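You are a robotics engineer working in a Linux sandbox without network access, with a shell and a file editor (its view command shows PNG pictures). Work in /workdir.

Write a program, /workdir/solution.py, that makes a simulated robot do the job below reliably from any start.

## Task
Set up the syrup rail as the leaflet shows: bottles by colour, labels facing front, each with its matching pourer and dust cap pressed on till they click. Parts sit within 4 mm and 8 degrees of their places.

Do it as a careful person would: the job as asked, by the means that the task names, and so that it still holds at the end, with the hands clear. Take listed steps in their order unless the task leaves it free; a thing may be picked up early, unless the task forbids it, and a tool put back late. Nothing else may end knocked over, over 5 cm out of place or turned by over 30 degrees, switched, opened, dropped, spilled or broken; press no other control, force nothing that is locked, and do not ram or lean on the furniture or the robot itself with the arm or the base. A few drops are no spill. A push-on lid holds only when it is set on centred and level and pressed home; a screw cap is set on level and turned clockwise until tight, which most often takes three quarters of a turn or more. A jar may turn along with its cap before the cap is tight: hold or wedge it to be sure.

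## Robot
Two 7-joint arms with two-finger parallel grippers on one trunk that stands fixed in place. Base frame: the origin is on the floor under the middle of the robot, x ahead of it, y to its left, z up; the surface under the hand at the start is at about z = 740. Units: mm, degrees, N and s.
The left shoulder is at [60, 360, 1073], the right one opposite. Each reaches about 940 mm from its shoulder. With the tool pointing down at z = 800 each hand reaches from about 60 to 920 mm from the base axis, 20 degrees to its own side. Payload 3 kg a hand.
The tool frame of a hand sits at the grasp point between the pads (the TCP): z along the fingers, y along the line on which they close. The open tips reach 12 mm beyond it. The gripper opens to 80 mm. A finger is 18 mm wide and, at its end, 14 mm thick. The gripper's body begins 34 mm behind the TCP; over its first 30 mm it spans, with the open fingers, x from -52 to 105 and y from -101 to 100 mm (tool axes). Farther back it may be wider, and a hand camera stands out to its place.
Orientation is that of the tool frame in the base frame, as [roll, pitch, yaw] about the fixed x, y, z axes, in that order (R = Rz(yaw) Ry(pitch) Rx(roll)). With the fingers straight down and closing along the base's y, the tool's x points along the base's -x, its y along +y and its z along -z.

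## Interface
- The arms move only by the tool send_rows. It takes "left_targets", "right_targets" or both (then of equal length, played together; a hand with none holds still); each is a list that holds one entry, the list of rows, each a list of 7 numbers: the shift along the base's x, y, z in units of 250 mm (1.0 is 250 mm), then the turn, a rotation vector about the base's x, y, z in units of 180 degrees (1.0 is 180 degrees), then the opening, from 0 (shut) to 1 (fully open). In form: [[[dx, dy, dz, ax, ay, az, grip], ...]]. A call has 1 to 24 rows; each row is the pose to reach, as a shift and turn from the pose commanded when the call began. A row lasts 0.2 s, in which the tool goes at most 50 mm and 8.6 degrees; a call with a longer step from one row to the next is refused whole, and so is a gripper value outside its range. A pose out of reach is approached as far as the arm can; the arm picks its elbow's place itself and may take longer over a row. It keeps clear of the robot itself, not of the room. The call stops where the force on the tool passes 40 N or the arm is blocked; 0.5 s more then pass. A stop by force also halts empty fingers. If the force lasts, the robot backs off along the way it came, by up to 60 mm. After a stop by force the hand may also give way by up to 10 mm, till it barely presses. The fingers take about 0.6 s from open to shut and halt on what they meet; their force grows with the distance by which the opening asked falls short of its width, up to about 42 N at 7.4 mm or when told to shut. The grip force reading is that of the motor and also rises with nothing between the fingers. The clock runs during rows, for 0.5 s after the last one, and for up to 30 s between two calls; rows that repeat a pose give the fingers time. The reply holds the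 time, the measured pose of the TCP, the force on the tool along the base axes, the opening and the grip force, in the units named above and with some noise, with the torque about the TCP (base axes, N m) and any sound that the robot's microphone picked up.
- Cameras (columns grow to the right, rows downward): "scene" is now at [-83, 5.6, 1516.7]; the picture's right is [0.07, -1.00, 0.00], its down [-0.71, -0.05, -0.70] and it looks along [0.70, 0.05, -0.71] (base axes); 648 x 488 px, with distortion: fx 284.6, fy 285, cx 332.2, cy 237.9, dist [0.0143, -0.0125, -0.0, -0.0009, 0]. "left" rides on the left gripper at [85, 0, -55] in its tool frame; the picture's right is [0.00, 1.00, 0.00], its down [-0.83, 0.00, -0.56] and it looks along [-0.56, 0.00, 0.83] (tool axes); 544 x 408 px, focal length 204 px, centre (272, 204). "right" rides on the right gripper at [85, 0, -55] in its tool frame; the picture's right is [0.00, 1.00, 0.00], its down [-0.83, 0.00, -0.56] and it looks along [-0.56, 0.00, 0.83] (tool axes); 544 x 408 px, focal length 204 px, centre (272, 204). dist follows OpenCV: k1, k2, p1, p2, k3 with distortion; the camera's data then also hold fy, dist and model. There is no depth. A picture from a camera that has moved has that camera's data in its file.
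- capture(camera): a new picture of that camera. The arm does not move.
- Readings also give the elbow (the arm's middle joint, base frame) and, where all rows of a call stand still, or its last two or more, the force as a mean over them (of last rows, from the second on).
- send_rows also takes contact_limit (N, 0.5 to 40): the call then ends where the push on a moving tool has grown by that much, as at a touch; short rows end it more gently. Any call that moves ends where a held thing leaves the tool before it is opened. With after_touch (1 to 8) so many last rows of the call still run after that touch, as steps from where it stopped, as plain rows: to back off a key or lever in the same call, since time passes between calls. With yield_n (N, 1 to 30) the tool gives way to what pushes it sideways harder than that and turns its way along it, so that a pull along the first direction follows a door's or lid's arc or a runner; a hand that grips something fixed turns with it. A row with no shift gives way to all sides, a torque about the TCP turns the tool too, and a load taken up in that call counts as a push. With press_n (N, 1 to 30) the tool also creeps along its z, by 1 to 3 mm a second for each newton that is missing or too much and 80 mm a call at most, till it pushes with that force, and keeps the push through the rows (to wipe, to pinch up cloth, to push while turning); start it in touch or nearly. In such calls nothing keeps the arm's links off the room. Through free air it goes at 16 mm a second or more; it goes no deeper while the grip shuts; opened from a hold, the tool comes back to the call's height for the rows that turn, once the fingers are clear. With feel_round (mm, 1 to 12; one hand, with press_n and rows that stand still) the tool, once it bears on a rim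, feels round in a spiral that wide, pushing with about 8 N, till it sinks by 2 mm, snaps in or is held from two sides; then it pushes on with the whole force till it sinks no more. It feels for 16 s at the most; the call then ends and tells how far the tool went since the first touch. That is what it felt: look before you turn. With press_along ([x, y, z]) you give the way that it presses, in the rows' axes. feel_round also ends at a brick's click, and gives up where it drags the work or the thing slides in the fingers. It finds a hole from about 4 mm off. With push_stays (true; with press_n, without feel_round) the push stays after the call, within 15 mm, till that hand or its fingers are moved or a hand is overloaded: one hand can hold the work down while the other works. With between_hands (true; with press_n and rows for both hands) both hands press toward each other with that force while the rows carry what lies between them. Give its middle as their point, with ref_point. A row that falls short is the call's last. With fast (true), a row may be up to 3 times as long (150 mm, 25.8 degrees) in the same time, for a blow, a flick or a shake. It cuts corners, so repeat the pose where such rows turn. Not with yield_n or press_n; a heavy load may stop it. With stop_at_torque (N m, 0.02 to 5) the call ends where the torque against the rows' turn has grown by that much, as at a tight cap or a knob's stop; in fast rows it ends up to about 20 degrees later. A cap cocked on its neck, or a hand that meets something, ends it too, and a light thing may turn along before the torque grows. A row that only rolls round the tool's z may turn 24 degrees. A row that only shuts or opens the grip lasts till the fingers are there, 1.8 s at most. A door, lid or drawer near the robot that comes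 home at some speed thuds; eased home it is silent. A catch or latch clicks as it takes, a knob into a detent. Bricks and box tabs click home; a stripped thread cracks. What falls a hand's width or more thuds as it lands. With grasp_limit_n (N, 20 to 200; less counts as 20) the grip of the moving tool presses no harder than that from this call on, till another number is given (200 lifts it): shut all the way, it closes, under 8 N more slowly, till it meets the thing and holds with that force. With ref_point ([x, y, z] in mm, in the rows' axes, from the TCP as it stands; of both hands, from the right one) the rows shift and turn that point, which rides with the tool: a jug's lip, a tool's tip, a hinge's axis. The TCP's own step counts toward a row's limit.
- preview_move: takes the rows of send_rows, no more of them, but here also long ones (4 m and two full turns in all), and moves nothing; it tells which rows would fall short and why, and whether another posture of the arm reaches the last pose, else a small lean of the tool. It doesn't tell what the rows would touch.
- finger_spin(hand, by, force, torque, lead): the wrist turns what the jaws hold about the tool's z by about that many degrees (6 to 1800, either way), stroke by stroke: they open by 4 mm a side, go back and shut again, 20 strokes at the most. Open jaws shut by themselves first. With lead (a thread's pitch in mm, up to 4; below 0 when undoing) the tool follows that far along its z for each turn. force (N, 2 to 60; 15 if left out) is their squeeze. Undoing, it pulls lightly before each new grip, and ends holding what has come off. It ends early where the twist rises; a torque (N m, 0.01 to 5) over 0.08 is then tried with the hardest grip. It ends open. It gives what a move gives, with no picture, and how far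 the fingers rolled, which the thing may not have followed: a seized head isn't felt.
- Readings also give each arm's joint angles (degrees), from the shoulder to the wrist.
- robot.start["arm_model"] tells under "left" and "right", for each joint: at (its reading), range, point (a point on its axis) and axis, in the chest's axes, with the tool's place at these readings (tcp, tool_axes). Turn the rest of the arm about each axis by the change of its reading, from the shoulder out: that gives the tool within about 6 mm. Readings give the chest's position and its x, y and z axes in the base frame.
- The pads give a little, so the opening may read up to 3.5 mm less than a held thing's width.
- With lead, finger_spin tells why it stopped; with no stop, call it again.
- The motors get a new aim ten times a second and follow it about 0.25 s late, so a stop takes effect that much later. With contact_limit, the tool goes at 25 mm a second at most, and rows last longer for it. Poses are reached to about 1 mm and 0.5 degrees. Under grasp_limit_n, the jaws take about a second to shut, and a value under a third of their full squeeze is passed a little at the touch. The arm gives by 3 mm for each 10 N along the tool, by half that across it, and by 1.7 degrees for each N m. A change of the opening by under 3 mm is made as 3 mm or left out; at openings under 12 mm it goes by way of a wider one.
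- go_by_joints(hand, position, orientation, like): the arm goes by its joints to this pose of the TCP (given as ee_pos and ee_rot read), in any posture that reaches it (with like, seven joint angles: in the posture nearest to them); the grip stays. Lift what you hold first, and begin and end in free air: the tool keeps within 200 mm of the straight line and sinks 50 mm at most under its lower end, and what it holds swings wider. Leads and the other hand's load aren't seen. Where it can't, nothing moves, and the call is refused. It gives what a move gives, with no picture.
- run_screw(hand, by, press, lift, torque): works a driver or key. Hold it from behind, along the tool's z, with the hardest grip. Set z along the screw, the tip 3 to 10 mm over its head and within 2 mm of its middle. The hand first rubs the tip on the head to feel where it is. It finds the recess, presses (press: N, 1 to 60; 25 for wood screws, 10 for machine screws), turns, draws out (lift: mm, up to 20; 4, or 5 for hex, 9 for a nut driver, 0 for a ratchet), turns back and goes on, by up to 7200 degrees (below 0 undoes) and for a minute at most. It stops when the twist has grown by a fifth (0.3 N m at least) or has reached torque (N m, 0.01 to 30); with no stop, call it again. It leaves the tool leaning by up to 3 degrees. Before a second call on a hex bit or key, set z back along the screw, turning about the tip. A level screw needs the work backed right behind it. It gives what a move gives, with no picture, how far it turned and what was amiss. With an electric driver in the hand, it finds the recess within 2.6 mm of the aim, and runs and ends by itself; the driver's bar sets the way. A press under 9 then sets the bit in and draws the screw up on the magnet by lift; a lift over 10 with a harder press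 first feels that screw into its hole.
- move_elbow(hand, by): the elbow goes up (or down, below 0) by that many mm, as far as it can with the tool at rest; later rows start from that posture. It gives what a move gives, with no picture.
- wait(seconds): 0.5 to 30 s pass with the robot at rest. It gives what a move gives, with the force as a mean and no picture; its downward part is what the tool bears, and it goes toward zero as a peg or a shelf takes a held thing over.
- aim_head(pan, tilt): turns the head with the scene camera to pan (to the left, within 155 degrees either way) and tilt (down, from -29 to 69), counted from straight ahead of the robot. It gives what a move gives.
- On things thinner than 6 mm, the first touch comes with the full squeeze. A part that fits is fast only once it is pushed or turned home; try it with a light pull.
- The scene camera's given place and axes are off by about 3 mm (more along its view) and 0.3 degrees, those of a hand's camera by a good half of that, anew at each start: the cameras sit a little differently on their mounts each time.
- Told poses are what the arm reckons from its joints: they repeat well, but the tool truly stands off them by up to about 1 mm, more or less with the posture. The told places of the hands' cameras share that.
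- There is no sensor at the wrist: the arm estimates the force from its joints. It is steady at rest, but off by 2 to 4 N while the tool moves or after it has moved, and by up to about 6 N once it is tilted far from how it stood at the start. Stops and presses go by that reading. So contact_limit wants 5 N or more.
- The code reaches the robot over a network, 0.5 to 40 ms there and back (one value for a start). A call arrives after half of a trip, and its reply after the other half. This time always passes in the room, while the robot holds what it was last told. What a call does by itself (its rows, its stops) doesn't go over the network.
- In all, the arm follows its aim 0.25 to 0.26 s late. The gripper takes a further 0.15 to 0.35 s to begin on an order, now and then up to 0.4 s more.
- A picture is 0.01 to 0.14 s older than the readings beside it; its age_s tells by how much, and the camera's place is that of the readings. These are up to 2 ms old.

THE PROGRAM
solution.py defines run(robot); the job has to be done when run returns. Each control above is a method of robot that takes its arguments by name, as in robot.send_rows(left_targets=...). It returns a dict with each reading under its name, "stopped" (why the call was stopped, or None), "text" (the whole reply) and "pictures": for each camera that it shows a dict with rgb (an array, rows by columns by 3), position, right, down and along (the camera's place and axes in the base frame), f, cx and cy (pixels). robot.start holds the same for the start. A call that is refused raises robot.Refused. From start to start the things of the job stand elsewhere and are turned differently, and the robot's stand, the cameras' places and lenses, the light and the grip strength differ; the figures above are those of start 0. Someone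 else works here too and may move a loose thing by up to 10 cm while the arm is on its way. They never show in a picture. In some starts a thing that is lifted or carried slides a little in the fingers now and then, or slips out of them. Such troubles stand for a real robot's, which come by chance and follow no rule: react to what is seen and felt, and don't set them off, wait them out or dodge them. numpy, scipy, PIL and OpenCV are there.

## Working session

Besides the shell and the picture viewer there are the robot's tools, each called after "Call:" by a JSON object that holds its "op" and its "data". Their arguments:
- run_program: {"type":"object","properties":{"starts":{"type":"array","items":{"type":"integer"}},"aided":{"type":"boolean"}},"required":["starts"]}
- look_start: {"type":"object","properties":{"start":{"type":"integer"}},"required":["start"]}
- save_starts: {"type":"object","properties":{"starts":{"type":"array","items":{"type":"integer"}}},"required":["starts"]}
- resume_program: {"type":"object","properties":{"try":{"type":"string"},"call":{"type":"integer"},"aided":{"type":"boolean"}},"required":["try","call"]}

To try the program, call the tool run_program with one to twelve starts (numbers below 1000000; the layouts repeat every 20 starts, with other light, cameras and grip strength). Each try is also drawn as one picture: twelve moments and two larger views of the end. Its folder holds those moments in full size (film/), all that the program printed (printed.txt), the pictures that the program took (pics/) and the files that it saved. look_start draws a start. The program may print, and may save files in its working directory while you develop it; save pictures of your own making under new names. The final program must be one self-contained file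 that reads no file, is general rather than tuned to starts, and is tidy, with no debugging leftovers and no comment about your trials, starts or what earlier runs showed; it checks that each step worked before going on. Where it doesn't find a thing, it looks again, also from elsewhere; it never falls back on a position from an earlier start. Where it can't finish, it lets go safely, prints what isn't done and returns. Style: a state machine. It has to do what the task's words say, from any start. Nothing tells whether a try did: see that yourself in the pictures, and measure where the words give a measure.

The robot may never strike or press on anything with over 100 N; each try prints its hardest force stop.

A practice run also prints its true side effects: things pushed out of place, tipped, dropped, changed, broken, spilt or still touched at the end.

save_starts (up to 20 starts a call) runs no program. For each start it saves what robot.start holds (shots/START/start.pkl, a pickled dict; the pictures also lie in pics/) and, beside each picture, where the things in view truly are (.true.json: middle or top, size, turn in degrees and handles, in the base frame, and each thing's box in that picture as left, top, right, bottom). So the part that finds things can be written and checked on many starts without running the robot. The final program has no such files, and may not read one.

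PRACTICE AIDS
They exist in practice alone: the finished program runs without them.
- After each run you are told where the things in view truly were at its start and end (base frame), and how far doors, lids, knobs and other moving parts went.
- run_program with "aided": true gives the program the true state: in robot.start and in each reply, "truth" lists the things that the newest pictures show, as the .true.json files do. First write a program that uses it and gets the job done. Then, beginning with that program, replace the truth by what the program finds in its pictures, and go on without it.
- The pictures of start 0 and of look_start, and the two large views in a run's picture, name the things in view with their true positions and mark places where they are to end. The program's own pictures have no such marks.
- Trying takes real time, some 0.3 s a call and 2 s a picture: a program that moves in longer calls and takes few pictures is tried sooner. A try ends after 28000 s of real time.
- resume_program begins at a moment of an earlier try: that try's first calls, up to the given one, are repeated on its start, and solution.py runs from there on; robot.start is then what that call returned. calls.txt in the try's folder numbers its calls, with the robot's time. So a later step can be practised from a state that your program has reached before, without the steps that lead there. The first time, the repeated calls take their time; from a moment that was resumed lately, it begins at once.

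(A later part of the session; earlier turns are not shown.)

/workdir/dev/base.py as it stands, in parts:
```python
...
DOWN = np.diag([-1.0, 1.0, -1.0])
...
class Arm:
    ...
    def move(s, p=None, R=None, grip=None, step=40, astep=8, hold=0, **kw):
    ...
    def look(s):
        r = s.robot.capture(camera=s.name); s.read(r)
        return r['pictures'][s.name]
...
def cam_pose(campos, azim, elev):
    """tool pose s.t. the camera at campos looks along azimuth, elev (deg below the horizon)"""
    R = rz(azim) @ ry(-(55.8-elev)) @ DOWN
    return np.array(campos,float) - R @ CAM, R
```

```bash
cd /workdir; cat > dev/e1.py <<'EOF'
import pickle
def run(robot):
    L, Rr = Arm(robot,'left'), Arm(robot,'right')
    pics=[]
    r = Rr.move(Rr.cp+[0,0,10]); print(r['text']); print(r['pictures'].keys())
    for cp,az,el in [((560,-370,1020),-8,30),((660,-250,1020),-8,30),((650,-370,1020),-8,30),((640,-490,1020),-8,30),((620,-490,930),-8,40),((630,-370,930),-8,40),((650,-260,930),-8,40)]:
        p,R = cam_pose(cp,az,el)
        r=Rr.move(p,R); print(p, Rr.p, Rr.q)
        pics.append(Rr.look())
    Rr.move([450,-450,1050],DOWN)
    r=robot.capture(camera='scene'); print(r['text'])
    # tray
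    for cp,az,el in [((450,-200,930),17,56),((520,-60,880),-73,45),((570,-45,870),-73,40)]:
        p,R = cam_pose(cp,az,el)
        Rr.move([Rr.cp[0],Rr.cp[1],1000]);Rr.move([p[0],p[1],1000],R)
        r=Rr.move(p,R); print(p, Rr.p, Rr.q)
        pics.append(Rr.look())
    Rr.move([Rr.cp[0],Rr.cp[1],1000])
    Rr.move([450,-450,1050],DOWN)
    for cp,az,el in [((360,249,980),0,50),((560,174,1000),0,56),((600,50,950),-10,56)]:
        p,R = cam_pose(cp,az,el)
        L.move([p[0],p[1],1000],R)
        r=L.move(p,R); print(p, L.p, L.q)
        pics.append(L.look())
        L.move([p[0],p[1],1000],R)
    pickle.dump(pics,open('e1.pkl','wb'))
EOF
cat dev/base.py dev/e1.py > solution.py
```

```text
(no output)
```

Call:
{"op": "run_program", "data": {"starts": [0], "aided": true}}

```text
start 0: the program crashed; ended at 3 s after 3 calls; force stops 0; side effects: none; picture: runs/002_start0/film.png
truly, at the start (base frame, mm): syrup rail middle [718.0, 33.0, 762.0], turned 170.0 degrees; small grenadine bottle middle [637.0, 174.0, 824.0], turned -67.0 degrees; small mint bottle middle [718.0, 339.0, 824.0], turned -114.0 degrees; small banana bottle middle [830.0, 210.0, 824.0], turned -88.0 degrees; small curacao bottle middle [494.0, 249.0, 824.0], turned -111.0 degrees; small violet bottle middle [594.0, 336.0, 824.0], turned -19.0 degrees; red pourer middle [627.0, -134.0, 780.0], turned -73.0 degrees; red dust cap middle [546.0, -224.0, 777.0], turned -73.0 degrees; green pourer middle [478.0, -180.0, 780.0], turned -73.0 degrees; green dust cap middle [695.0, -178.0, 777.0], turned -73.0 degrees; yellow pourer middle [677.0, -119.0, 780.0], turned -73.0 degrees; yellow dust cap middle [496.0, -240.0, 777.0], turned -73.0 degrees; blue pourer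 middle [528.0, -165.0, 780.0], turned -73.0 degrees; blue dust cap middle [596.0, -209.0, 777.0], turned -73.0 degrees; purple pourer middle [577.0, -150.0, 780.0], turned -73.0 degrees; purple dust cap middle [645.0, -194.0, 777.0], turned -73.0 degrees
truly, at the end (base frame, mm): syrup rail middle [718.0, 33.0, 762.0], turned 170.0 degrees; small grenadine bottle middle [637.0, 174.0, 824.0], turned -67.0 degrees; small mint bottle middle [718.0, 339.0, 824.0], turned -114.0 degrees; small banana bottle middle [830.0, 210.0, 824.0], turned -88.0 degrees; small curacao bottle middle [494.0, 249.0, 824.0], turned -111.0 degrees; small violet bottle middle [594.0, 336.0, 824.0], turned -19.0 degrees; red pourer middle [627.0, -134.0, 780.0], turned -73.0 degrees; red dust cap middle [546.0, -224.0, 777.0], turned -73.0 degrees; green pourer middle [478.0, -180.0, 780.0], turned -73.0 degrees; green dust cap middle [695.0, -178.0, 777.0], turned -73.0 degrees; yellow pourer middle [677.0, -119.0, 780.0], turned -73.0 degrees; yellow dust cap middle [496.0, -240.0, 777.0], turned -73.0 degrees; blue pourer middle [528.0, -165.0, 780.0], turned -73.0 degrees; blue dust cap middle [596.0, -209.0, 777.0], turned -73.0 degrees; purple pourer middle [577.0, -150.0, 780.0], turned -73.0 degrees; purple dust cap middle [645.0, -194.0, 777.0], turned -73.0 degrees
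time_s: 1.2
left_ee_pos: [542.7, 173.3, 1077.2]
left_ee_rot: [-179.9, -0.1, -180.0]
left_ft_force: [-0.2, 0.1, -0.3]
left_ft_torque: [-0.02, -0.04, -0.01]
left_finger_gap: 79.9
left_finger_force: 0.1
left_joint angles: [16.0, -5.3, 5.0, 123.9, 0.7, 61.5, 20.7]
left_elbow: [108.1, 339.2, 1394.9]
right_ee_pos: [525.3, -277.9, 1049.5]
right_ee_rot: [-180.0, 0.0, -180.0]
right_ft_force: [-0.7, 1.3, -1.3]
right_ft_torque: [-0.16, -0.08, 0.03]
right_finger_gap: 79.9
right_finger_force: 0.1
right_joint angles: [5.5, -11.4, 4.4, 134.8, 1.0, 56.6, 9.2]
right_elbow: [76.9, -351.8, 1399.0]
right joints allow a turn about the tool's z of: [110.0, -220.0]
chest position: [-0.1, 0.0, 1073.1]
chest axes: [[1.0, 0.0, 0.0], [0.0, 1.0, 0.0], [0.0, 0.0, 1.0]]
head pan, tilt: [4.0, 45.3]
dict_keys([])
[ 659.48708945 -383.98199859 1007.47711102] [ 659.1 -384.2 1007.7] [ -1.2   4.7  -1.3 132.2  -8.   17.4  12.3]
Traceback (most recent call last):
  File "solution.py", line 60, in run
    pics.append(Rr.look())
                ~~~~~~~^^
  File "solution.py", line 45, in look
    r = s.robot.capture(camera=s.name); s.read(r)
                                        ~~~~~~^^^
  File "solution.py", line 18, in read
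    s.p = np.array(r[s.name+'_ee_pos'], float)
                   ~^^^^^^^^^^^^^^^^^^
KeyError: 'right_ee_pos'
```

```bash
cd /workdir; sed -i 's/r = s.robot.capture(camera=s.name); s.read(r)/r = s.robot.capture(camera=s.name)/' dev/base.py; cat dev/base.py dev/e1.py > solution.py; ls -R runs | head -30
```

```text
runs:
002_start0

runs/002_start0:
calls.txt
film
film.png
pics
printed.txt
solution.py

runs/002_start0/film:
00_0s.png
01_0s.png
02_0s.png
03_0s.png
04_0s.png
05_0s.png
06_3s.png
07_3s.png
08_3s.png
09_3s.png
10_3s.png
11_3s.png

runs/002_start0/pics:
000_left.json
000_left.png
000_right.json
000_right.png
```

Call:
{"op": "run_program", "data": {"starts": [0], "aided": true}}

```text
start 0: the program ran to its end; ended at 47 s after 43 calls; force stops 0; side effects: none; picture: runs/003_start0/film.png
truly, at the start (base frame, mm): syrup rail middle [718.0, 33.0, 762.0], turned 170.0 degrees; small grenadine bottle middle [637.0, 174.0, 824.0], turned -67.0 degrees; small mint bottle middle [718.0, 339.0, 824.0], turned -114.0 degrees; small banana bottle middle [830.0, 210.0, 824.0], turned -88.0 degrees; small curacao bottle middle [494.0, 249.0, 824.0], turned -111.0 degrees; small violet bottle middle [594.0, 336.0, 824.0], turned -19.0 degrees; red pourer middle [627.0, -134.0, 780.0], turned -73.0 degrees; red dust cap middle [546.0, -224.0, 777.0], turned -73.0 degrees; green pourer middle [478.0, -180.0, 780.0], turned -73.0 degrees; green dust cap middle [695.0, -178.0, 777.0], turned -73.0 degrees; yellow pourer middle [677.0, -119.0, 780.0], turned -73.0 degrees; yellow dust cap middle [496.0, -240.0, 777.0], turned -73.0 degrees; blue pourer middle [528.0, -165.0, 780.0], turned -73.0 degrees; blue dust cap middle [596.0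, -209.0, 777.0], turned -73.0 degrees; purple pourer middle [577.0, -150.0, 780.0], turned -73.0 degrees; purple dust cap middle [645.0, -194.0, 777.0], turned -73.0 degrees
truly, at the end (base frame, mm): syrup rail middle [718.0, 33.0, 762.0], turned 170.0 degrees; small grenadine bottle middle [637.0, 174.0, 824.0], turned -67.0 degrees; small mint bottle middle [718.0, 339.0, 824.0], turned -114.0 degrees; small banana bottle middle [830.0, 210.0, 824.0], turned -88.0 degrees; small curacao bottle middle [494.0, 249.0, 824.0], turned -111.0 degrees; small violet bottle middle [594.0, 336.0, 824.0], turned -19.0 degrees; red pourer middle [627.0, -134.0, 780.0], turned -73.0 degrees; red dust cap middle [546.0, -224.0, 777.0], turned -73.0 degrees; green pourer middle [478.0, -180.0, 780.0], turned -73.0 degrees; green dust cap middle [695.0, -178.0, 777.0], turned -73.0 degrees; yellow pourer middle [677.0, -119.0, 780.0], turned -73.0 degrees; yellow dust cap middle [496.0, -240.0, 777.0], turned -73.0 degrees; blue pourer middle [528.0, -165.0, 780.0], turned -73.0 degrees; blue dust cap middle [596.0, -209.0, 777.0], turned -73.0 degrees; purple pourer middle [577.0, -150.0, 780.0], turned -73.0 degrees; purple dust cap middle [645.0, -194.0, 777.0], turned -73.0 degrees
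time_s: 1.2
left_ee_pos: [542.7, 173.2, 1077.2]
left_ee_rot: [-179.9, -0.1, -180.0]
left_ft_force: [0.0, 0.0, 0.0]
left_ft_torque: [0.01, 0.0, 0.01]
left_finger_gap: 79.9
left_finger_force: 0.1
left_joint angles: [16.0, -5.3, 5.0, 123.9, 0.7, 61.5, 20.7]
left_elbow: [108.1, 339.2, 1394.9]
right_ee_pos: [525.2, -277.8, 1049.4]
right_ee_rot: [-180.0, 0.0, -180.0]
right_ft_force: [-1.2, 0.9, -2.4]
right_ft_torque: [-0.13, -0.13, 0.02]
right_finger_gap: 79.9
right_finger_force: 0.1
right_joint angles: [5.5, -11.4, 4.4, 134.8, 1.0, 56.5, 9.2]
right_elbow: [76.9, -351.8, 1399.0]
right joints allow a turn about the tool's z of: [110.0, -220.0]
chest position: [-0.1, 0.0, 1073.1]
chest axes: [[1.0, 0.0, 0.0], [0.0, 1.0, 0.0], [0.0, 0.0, 1.0]]
head pan, tilt: [4.0, 45.3]
dict_keys([])
[ 659.48708945 -383.98199859 1007.47711102] [ 659.6 -383.9 1007.2] [ -1.3   4.9  -1.2 132.1  -7.6  17.6  12. ]
[ 759.48708945 -263.98199859 1007.47711102] [ 760.  -264.  1007.2] [  8.6  21.2  -0.4 107.7 -15.3  27.1  28.3]
[ 749.48708945 -383.98199859 1007.47711102] [ 749.6 -383.  1007.6] [ -3.   18.3   1.2 112.8  -7.4  23.3  12. ]
[ 739.48708945 -503.98199859 1007.47711102] [ 739.9 -503.4 1007.3] [-15.3  19.1   3.5 111.8   1.9  23.3  -5.9]
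[ 715.822243   -503.46693801  900.22183135] [ 716.3 -503.1  900.8] [-14.4  27.6   2.1 112.1   0.4  24.7  -5.1]
[ 725.822243   -383.46693801  900.22183135] [ 725.7 -383.5  900.4] [ -1.7  26.8  -0.3 113.3  -4.3  24.3   9.8]
[ 745.822243   -273.46693801  900.22183135] [ 745.9 -273.4  900.2] [  9.2  30.6  -1.8 106.6  -7.7  28.   22.2]
taken
[ 531.10181208 -175.20468773  874.70362971] [ 531.3 -176.3  875.5] [ 11.2  12.    9.8 136.2  -3.7  32.3   7.2]
[ 547.42457952 -149.70175774  841.90161295] [ 547.7 -150.1  842.1] [ 15.   20.5   9.7 128.9 -25.6  35.1 118.9]
[ 598.29103898 -137.53581893  840.22183135] [ 598.7 -138.4  841. ] [ 22.9  27.2   2.3 117.3 -26.3  40.9 119.1]
[450.1229566  249.         933.87134627] [449.8 249.4 934.5] [ 13.2 -12.8   3.  157.8  -1.8  29.5  17.7]
[644.80749632 174.         944.70362971] [644.4 175.  945. ] [ 14.   19.4   3.8 111.9  -1.6  49.   18.6]
[683.51907989  35.27333281 894.70362971] [683.6  35.1 894.9] [21.7 38.6  7.1 88.8 -5.6 53.2 20.8]
```

```bash
cd /workdir; ls runs/003_start0 runs/003_start0/pics; cat runs/003_start0/calls.txt | head -8; cat > dev/mont.py <<'EOF'
import sys
from PIL import Image
# usage: mont.py out cols scale rot files...
out,cols,sc,rot=sys.argv[1],int(sys.argv[2]),float(sys.argv[3]),int(sys.argv[4])
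ims=[Image.open(f).convert('RGB').rotate(rot) for f in sys.argv[5:]]
ims=[m.resize((int(m.width*sc),int(m.height*sc)),Image.LANCZOS) for m in ims]
w=max(m.width for m in ims);h=max(m.height for m in ims)
W=Image.new('RGB',(w*cols,h*((len(ims)+cols-1)//cols)))
for i,m in enumerate(ims): W.paste(m,((i%cols)*w,(i//cols)*h))
W.save(out)
EOF
python3 dev/mont.py v/a.png 2 1.7 180 $(ls runs/003_start0/pics/*right.png | sed -n 2,5p)
```

```text
runs/003_start0:
calls.txt
e1.pkl
film
film.png
pics
printed.txt
solution.py

runs/003_start0/pics:
000_left.json
000_left.png
000_right.json
000_right.png
000_scene.json
000_scene.png
003_right.json
003_right.png
005_right.json
005_right.png
008_right.json
008_right.png
010_right.json
010_right.png
012_right.json
012_right.png
015_right.json
015_right.png
017_right.json
017_right.png
019_scene.json
019_scene.png
024_right.json
024_right.png
029_right.json
029_right.png
033_right.json
033_right.png
039_left.json
039_left.png
044_left.json
044_left.png
049_left.json
049_left.png
1 1.2 s send_rows
2 3.0 s send_rows
3 3.0 s capture
4 4.3 s send_rows
5 4.3 s capture
6 6.4 s send_rows
7 6.4 s capture
8 8.5 s send_rows
```

View /workdir/v/a.png

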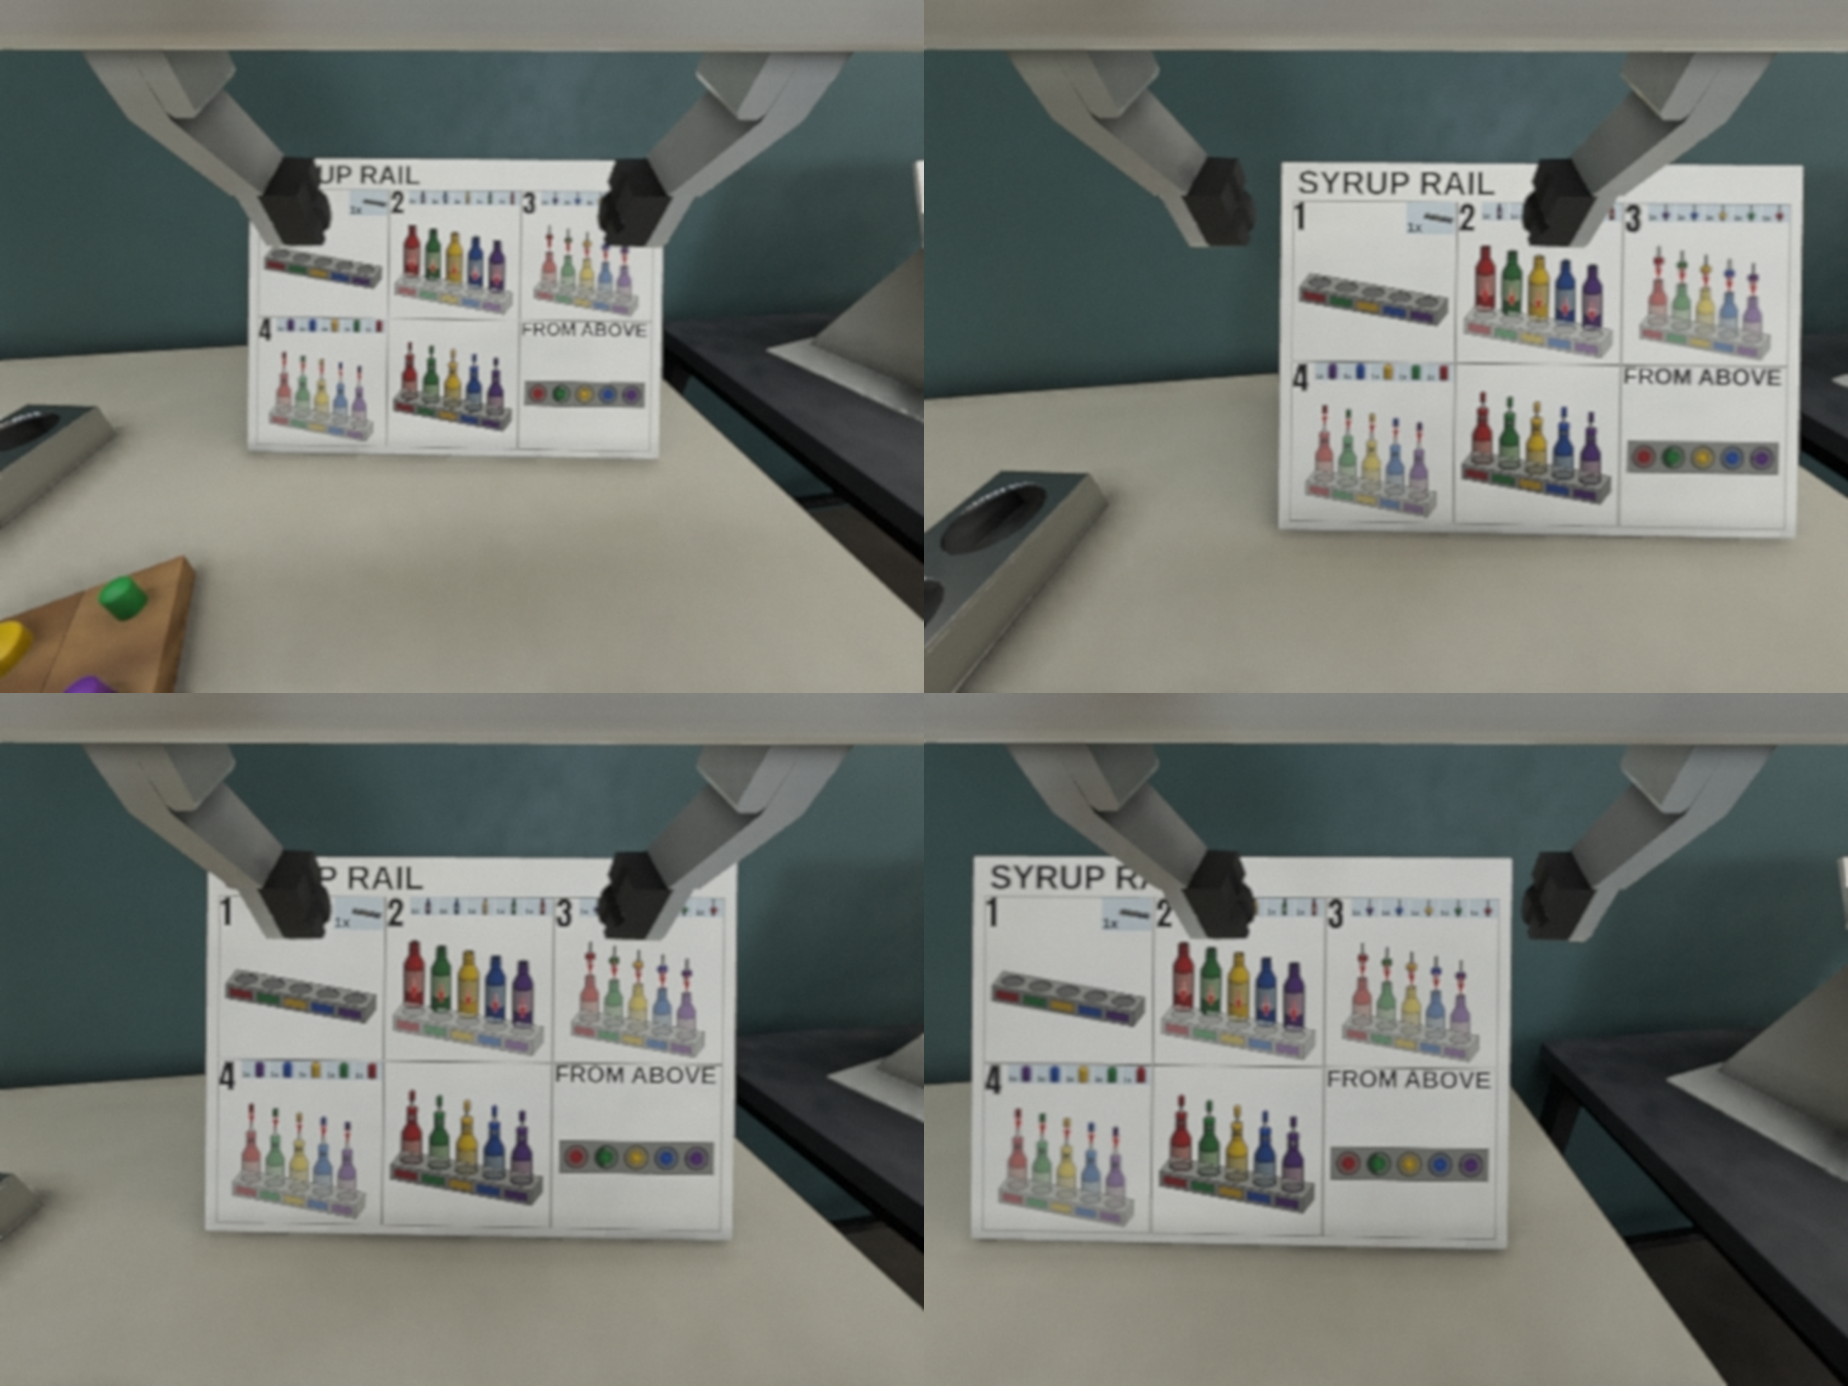

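```bash
cd /workdir; P=runs/003_start0/pics; python3 dev/mont.py v/a.png 2 1.7 180 $P/015_right.png $P/024_right.png $P/029_right.png $P/033_right.png; python3 dev/mont.py v/b.png 2 1.7 180 $P/039_left.png $P/044_left.png $P/049_left.png
```

```text
(no output)
```

View /workdir/v/a.png

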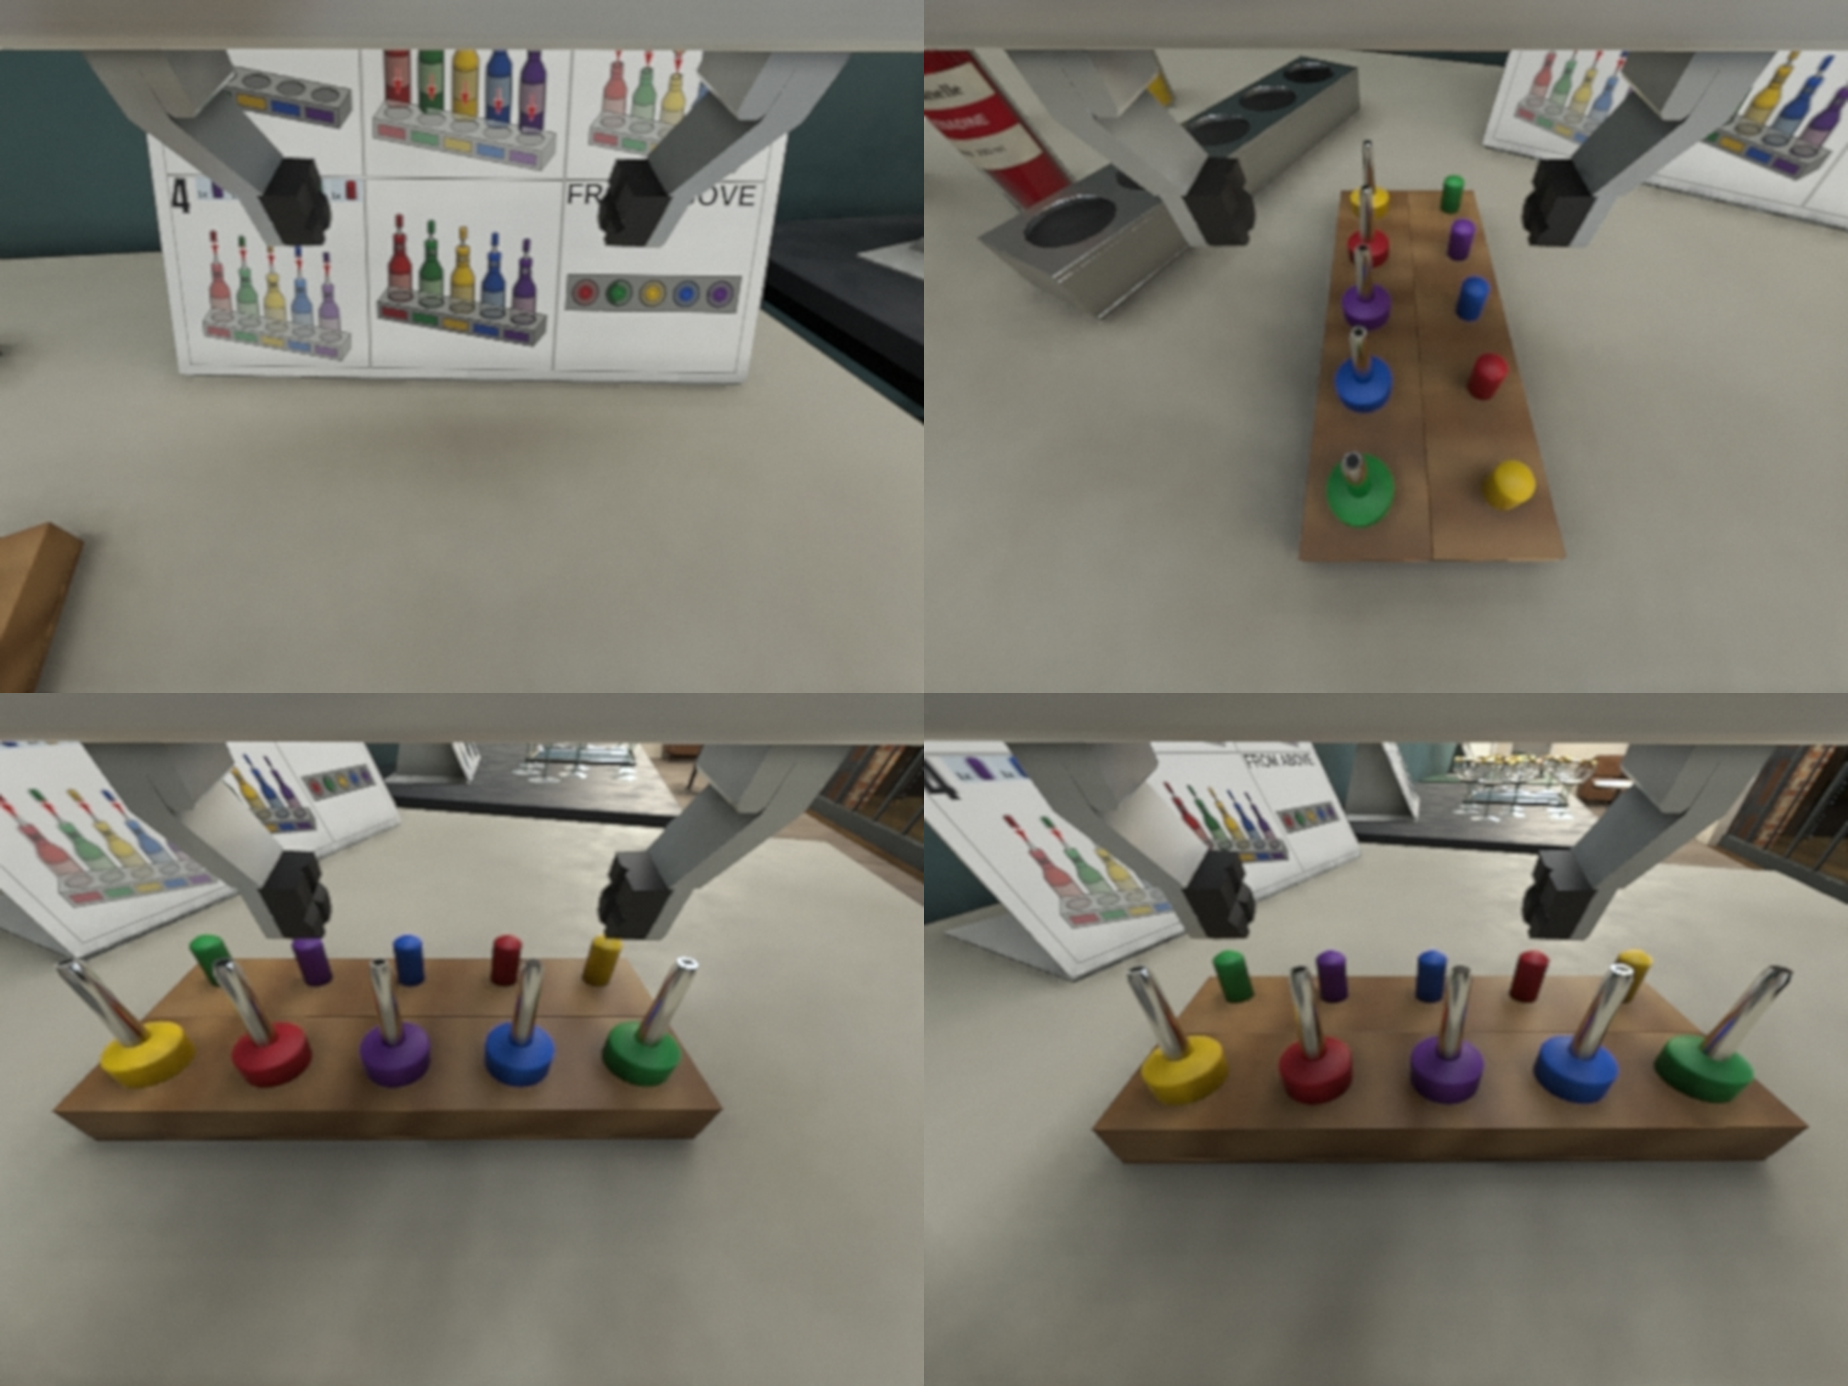

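View /workdir/v/b.png

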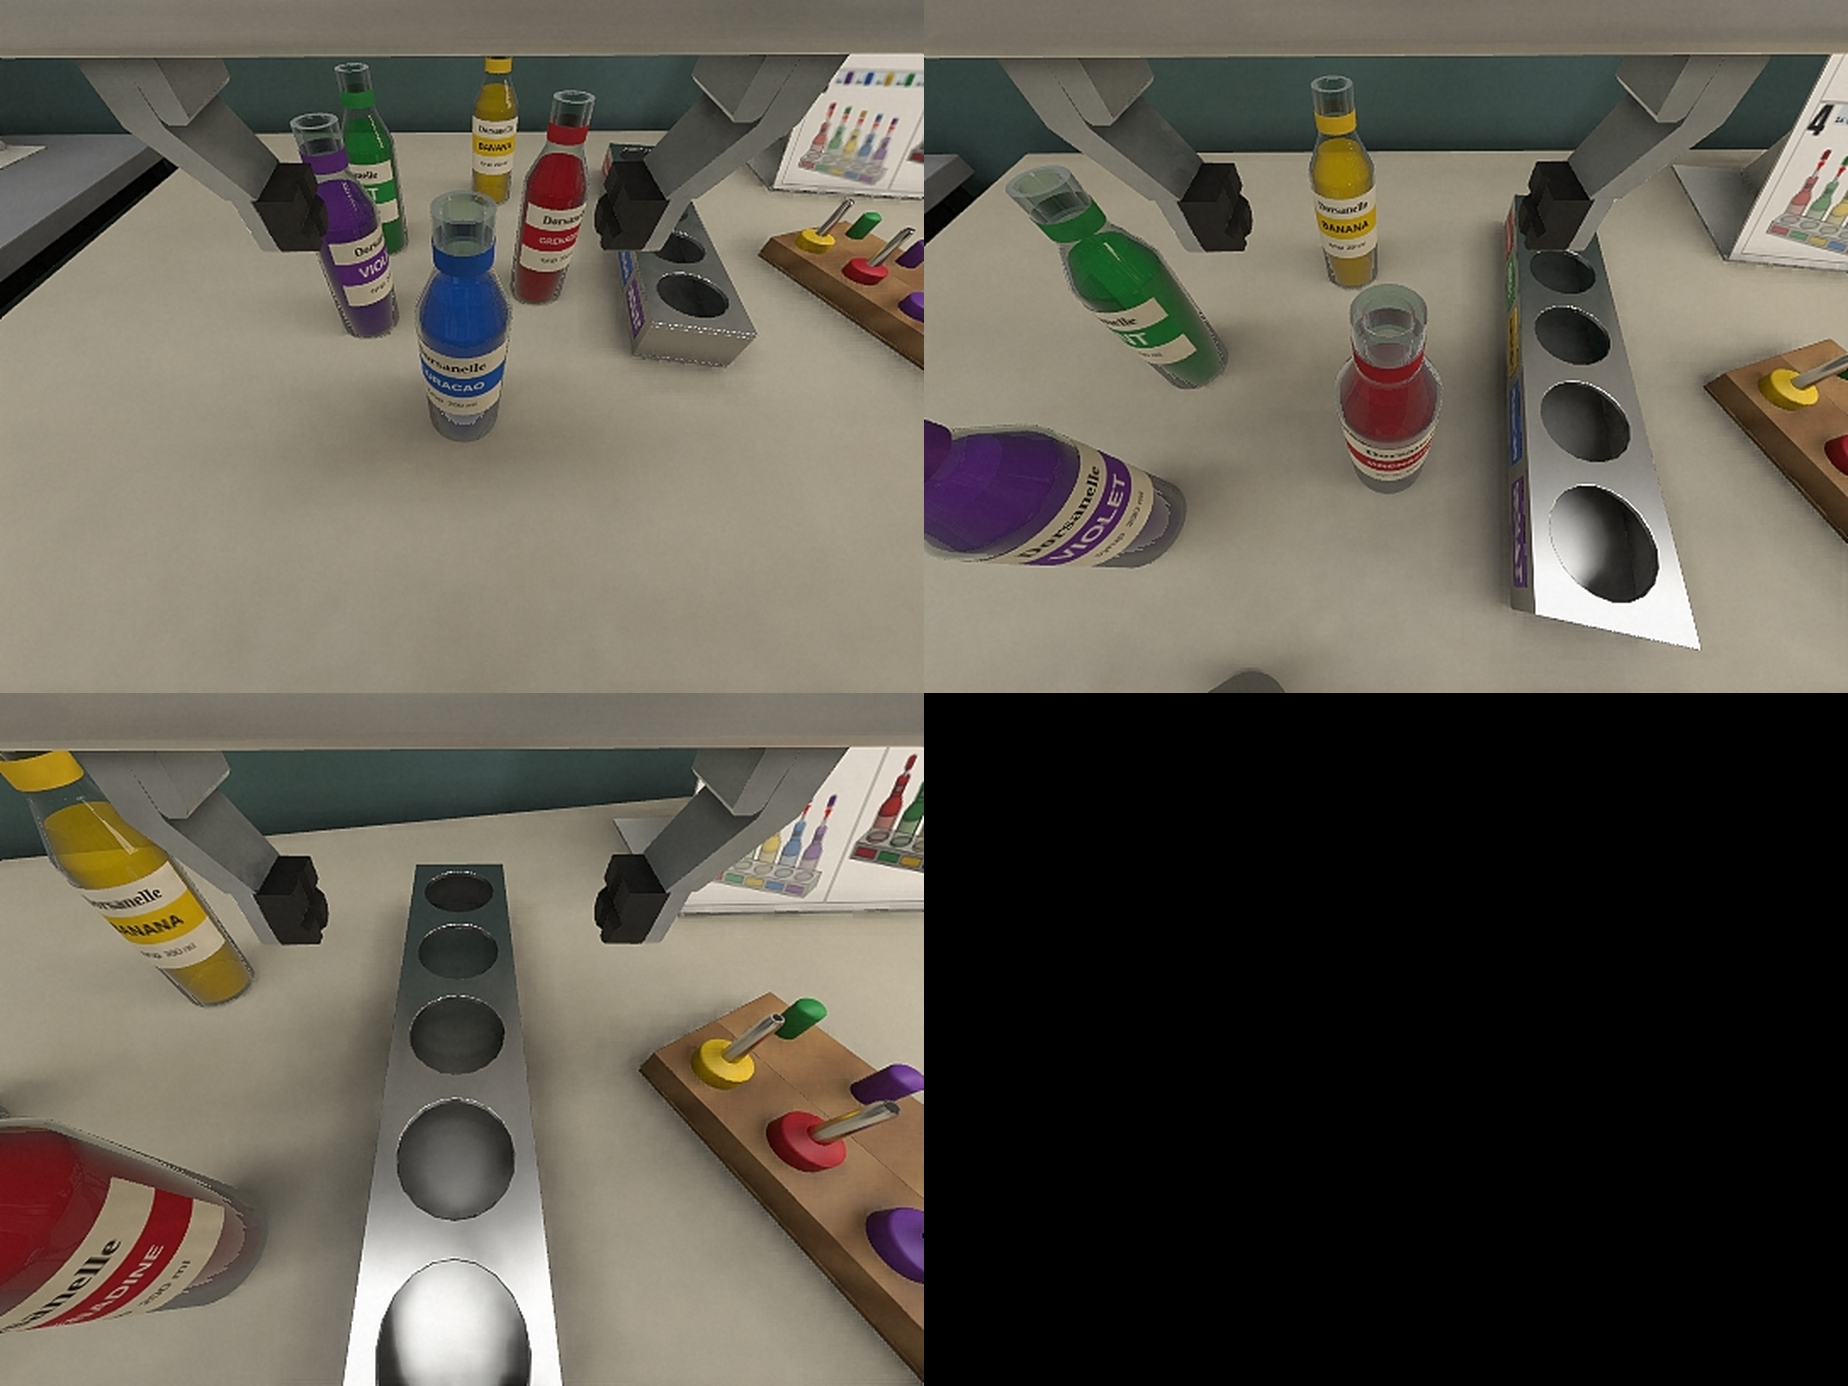

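```bash
cd /workdir; cat > dev/tools.py <<'EOF'
import numpy as np, cv2, json, pickle, glob
from PIL import Image
def loadpic(path):
    p=json.load(open(path.replace('.png','.json')))
    p={k:(np.array(v) if isinstance(v,list) else v) for k,v in p.items()}
    p['rgb']=np.array(Image.open(path).convert('RGB'))
    return p
def proj(p,X):
    d=np.asarray(X,float)-p['position']
    z=d@p['along']; x=d@p['right']/z; y=d@p['down']/z
    if 'dist' in p:
        k1,k2,p1,p2,k3=p['dist']; r2=x*x+y*y; g=1+k1*r2+k2*r2*r2+k3*r2**3
        x,y=x*g+2*p1*x*y+p2*(r2+2*x*x), y*g+p1*(r2+2*y*y)+2*p2*x*y
    return np.stack([p['cx']+p['f']*x,p['cy']+p.get('fy',p['f'])*y],-1)
def plane(p,O,U,V,us,vs):
    X=np.asarray(O,float)+us[None,:,None]*np.asarray(U,float)+vs[:,None,None]*np.asarray(V,float)
    uv=proj(p,X).astype(np.float32)
    return cv2.remap(p['rgb'],uv[...,0],uv[...,1],cv2.INTER_CUBIC)
def grid(im,us,vs,step=10):
    im=im.copy()
    for k in np.arange(np.ceil(min(us)/step)*step,max(us),step):
        i=int(np.argmin(abs(us-k))); cv2.line(im,(i,0),(i,8),(255,0,0),1); cv2.putText(im,'%d'%k,(i-8,20),0,0.3,(255,0,0),1)
    for k in np.arange(np.ceil(min(vs)/step)*step,max(vs),step):
        i=int(np.argmin(abs(vs-k))); cv2.line(im,(0,i),(8,i),(255,0,0),1); cv2.putText(im,'%d'%k,(10,i+3),0,0.3,(255,0,0),1)
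    return im
def save(n,im): Image.fromarray(im).save(n)
EOF
python3 - <<'EOF'
import sys; sys.path.insert(0,'dev')
from tools import *
ims=[]
for f in ['049_left','044_left']:
    p=loadpic(f'runs/003_start0/pics/{f}.png')
    a=np.radians(170);U=[np.cos(a),np.sin(a),0];V=[-np.sin(a),np.cos(a),0]
    us=np.arange(-200,200,.25);vs=np.arange(55,-55,-.25)
    ims.append(grid(plane(p,[718,33,784],U,V,us,vs),us,vs))
save('v/a.png',np.vstack(ims))
import glob
for s in range(20):
    th={}
    for f in glob.glob(f'shots/{s}/pics/*.true.json'):
        for t in json.load(open(f))['things']: th[t['name']]=t
    r=th['syrup rail'];a=np.radians(r['yaw'])
    P=[np.array(r['centre'][:2])+k*70*np.array([np.cos(a),np.sin(a)]) for k in range(-2,3)]
    dl=lambda p:int(np.hypot(p[0]-60,p[1]-360)); dr=lambda p:int(np.hypot(p[0]-60,p[1]+360))
    cols=['red','green','yellow','blue','purple'];bs=['grenadine','mint','banana','curacao','violet']
    print(s,'pockL',[dl(p) for p in P],'pockR',[dr(p) for p in P],'botL',[dl(th[f'small {b} bottle']['centre']) for b in bs],'pourL',[dl(th[f'{c} pourer']['centre']) for c in cols],'capL',[dl(th[f'{c} dust cap']['centre']) for c in cols], 'maxR',max(dr(t['centre']) for n,t in th.items() if 'cap' in n or 'pourer' in n))
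EOF
```

```text
0 pockL [869, 802, 734, 667, 601] pockR [877, 820, 766, 714, 666] botL [606, 658, 784, 447, 534] pourL [752, 682, 781, 703, 726] capL [759, 832, 741, 781, 805] maxR 662
1 pockL [888, 836, 787, 741, 699] pockR [937, 867, 798, 728, 659] botL [667, 791, 713, 508, 562] pourL [955, 806, 1005, 855, 905] capL [876, 1023, 828, 925, 974] maxR 799
2 pockL [526, 575, 629, 685, 743] pockR [773, 750, 732, 721, 717] botL [587, 678, 800, 431, 493] pourL [812, 723, 845, 750, 780] capL [802, 893, 777, 830, 860] maxR 680
3 pockL [765, 730, 701, 677, 661] pockR [766, 797, 833, 873, 917] botL [517, 557, 672, 392, 484] pourL [806, 704, 844, 737, 770] capL [785, 887, 754, 817, 851] maxR 725
4 pockL [438, 506, 575, 644, 713] pockR [702, 739, 781, 827, 875] botL [619, 664, 743, 428, 480] pourL [669, 572, 705, 601, 634] capL [652, 750, 626, 683, 715] maxR 723
5 pockL [633, 664, 701, 742, 787] pockR [560, 630, 700, 769, 839] botL [652, 668, 860, 494, 571] pourL [876, 791, 908, 817, 846] capL [870, 956, 846, 898, 926] maxR 734
6 pockL [763, 693, 624, 555, 486] pockR [854, 820, 791, 767, 748] botL [593, 663, 675, 434, 548] pourL [784, 635, 835, 684, 734] capL [706, 852, 658, 755, 803] maxR 623
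7 pockL [646, 668, 697, 731, 771] pockR [816, 771, 730, 694, 663] botL [639, 703, 854, 487, 465] pourL [929, 823, 967, 857, 892] capL [904, 1010, 872, 938, 973] maxR 769
8 pockL [703, 731, 766, 804, 847] pockR [868, 834, 804, 779, 760] botL [540, 697, 789, 557, 613] pourL [872, 739, 918, 783, 828] capL [817, 948, 776, 860, 903] maxR 699
9 pockL [443, 511, 580, 650, 719] pockR [702, 737, 777, 820, 867] botL [592, 733, 700, 430, 522] pourL [656, 594, 683, 610, 632] capL [669, 735, 653, 688, 710] maxR 713
10 pockL [656, 673, 697, 727, 763] pockR [881, 836, 795, 757, 725] botL [634, 714, 779, 541, 569] pourL [851, 706, 900, 753, 801] capL [779, 922, 733, 826, 873] maxR 700
11 pockL [579, 592, 614, 643, 677] pockR [832, 780, 731, 685, 644] botL [580, 632, 765, 379, 487] pourL [705, 671, 724, 678, 690] capL [740, 782, 732, 750, 764] maxR 588
12 pockL [692, 693, 702, 718, 740] pockR [912, 857, 805, 756, 710] botL [500, 741, 798, 397, 535] pourL [788, 685, 827, 717, 752] capL [765, 869, 735, 798, 833] maxR 685
13 pockL [752, 685, 618, 551, 486] pockR [808, 756, 707, 662, 621] botL [602, 696, 809, 498, 571] pourL [731, 637, 766, 666, 697] capL [717, 812, 691, 747, 778] maxR 590
14 pockL [696, 710, 730, 756, 787] pockR [849, 800, 754, 712, 676] botL [555, 778, 787, 426, 561] pourL [902, 813, 936, 841, 870] capL [893, 983, 867, 921, 951] maxR 751
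15 pockL [748, 711, 679, 652, 633] pockR [750, 780, 815, 854, 897] botL [535, 722, 596, 510, 589] pourL [822, 677, 871, 725, 773] capL [751, 892, 705, 797, 844] maxR 712
16 pockL [579, 645, 711, 778, 846] pockR [754, 808, 864, 922, 981] botL [504, 634, 699, 359, 499] pourL [706, 611, 742, 640, 672] capL [692, 788, 665, 722, 753] maxR 657
17 pockL [572, 620, 672, 727, 784] pockR [732, 799, 867, 935, 1004] botL [681, 819, 765, 571, 595] pourL [757, 666, 792, 694, 724] capL [747, 838, 720, 775, 805] maxR 705
18 pockL [796, 740, 686, 636, 589] pockR [881, 814, 747, 681, 616] botL [599, 697, 793, 431, 497] pourL [770, 708, 796, 725, 746] capL [783, 849, 766, 802, 825] maxR 656
19 pockL [664, 679, 702, 730, 763] pockR [845, 796, 751, 710, 674] botL [569, 693, 813, 482, 422] pourL [882, 774, 922, 809, 845] capL [856, 963, 823, 889, 925] maxR 705
```

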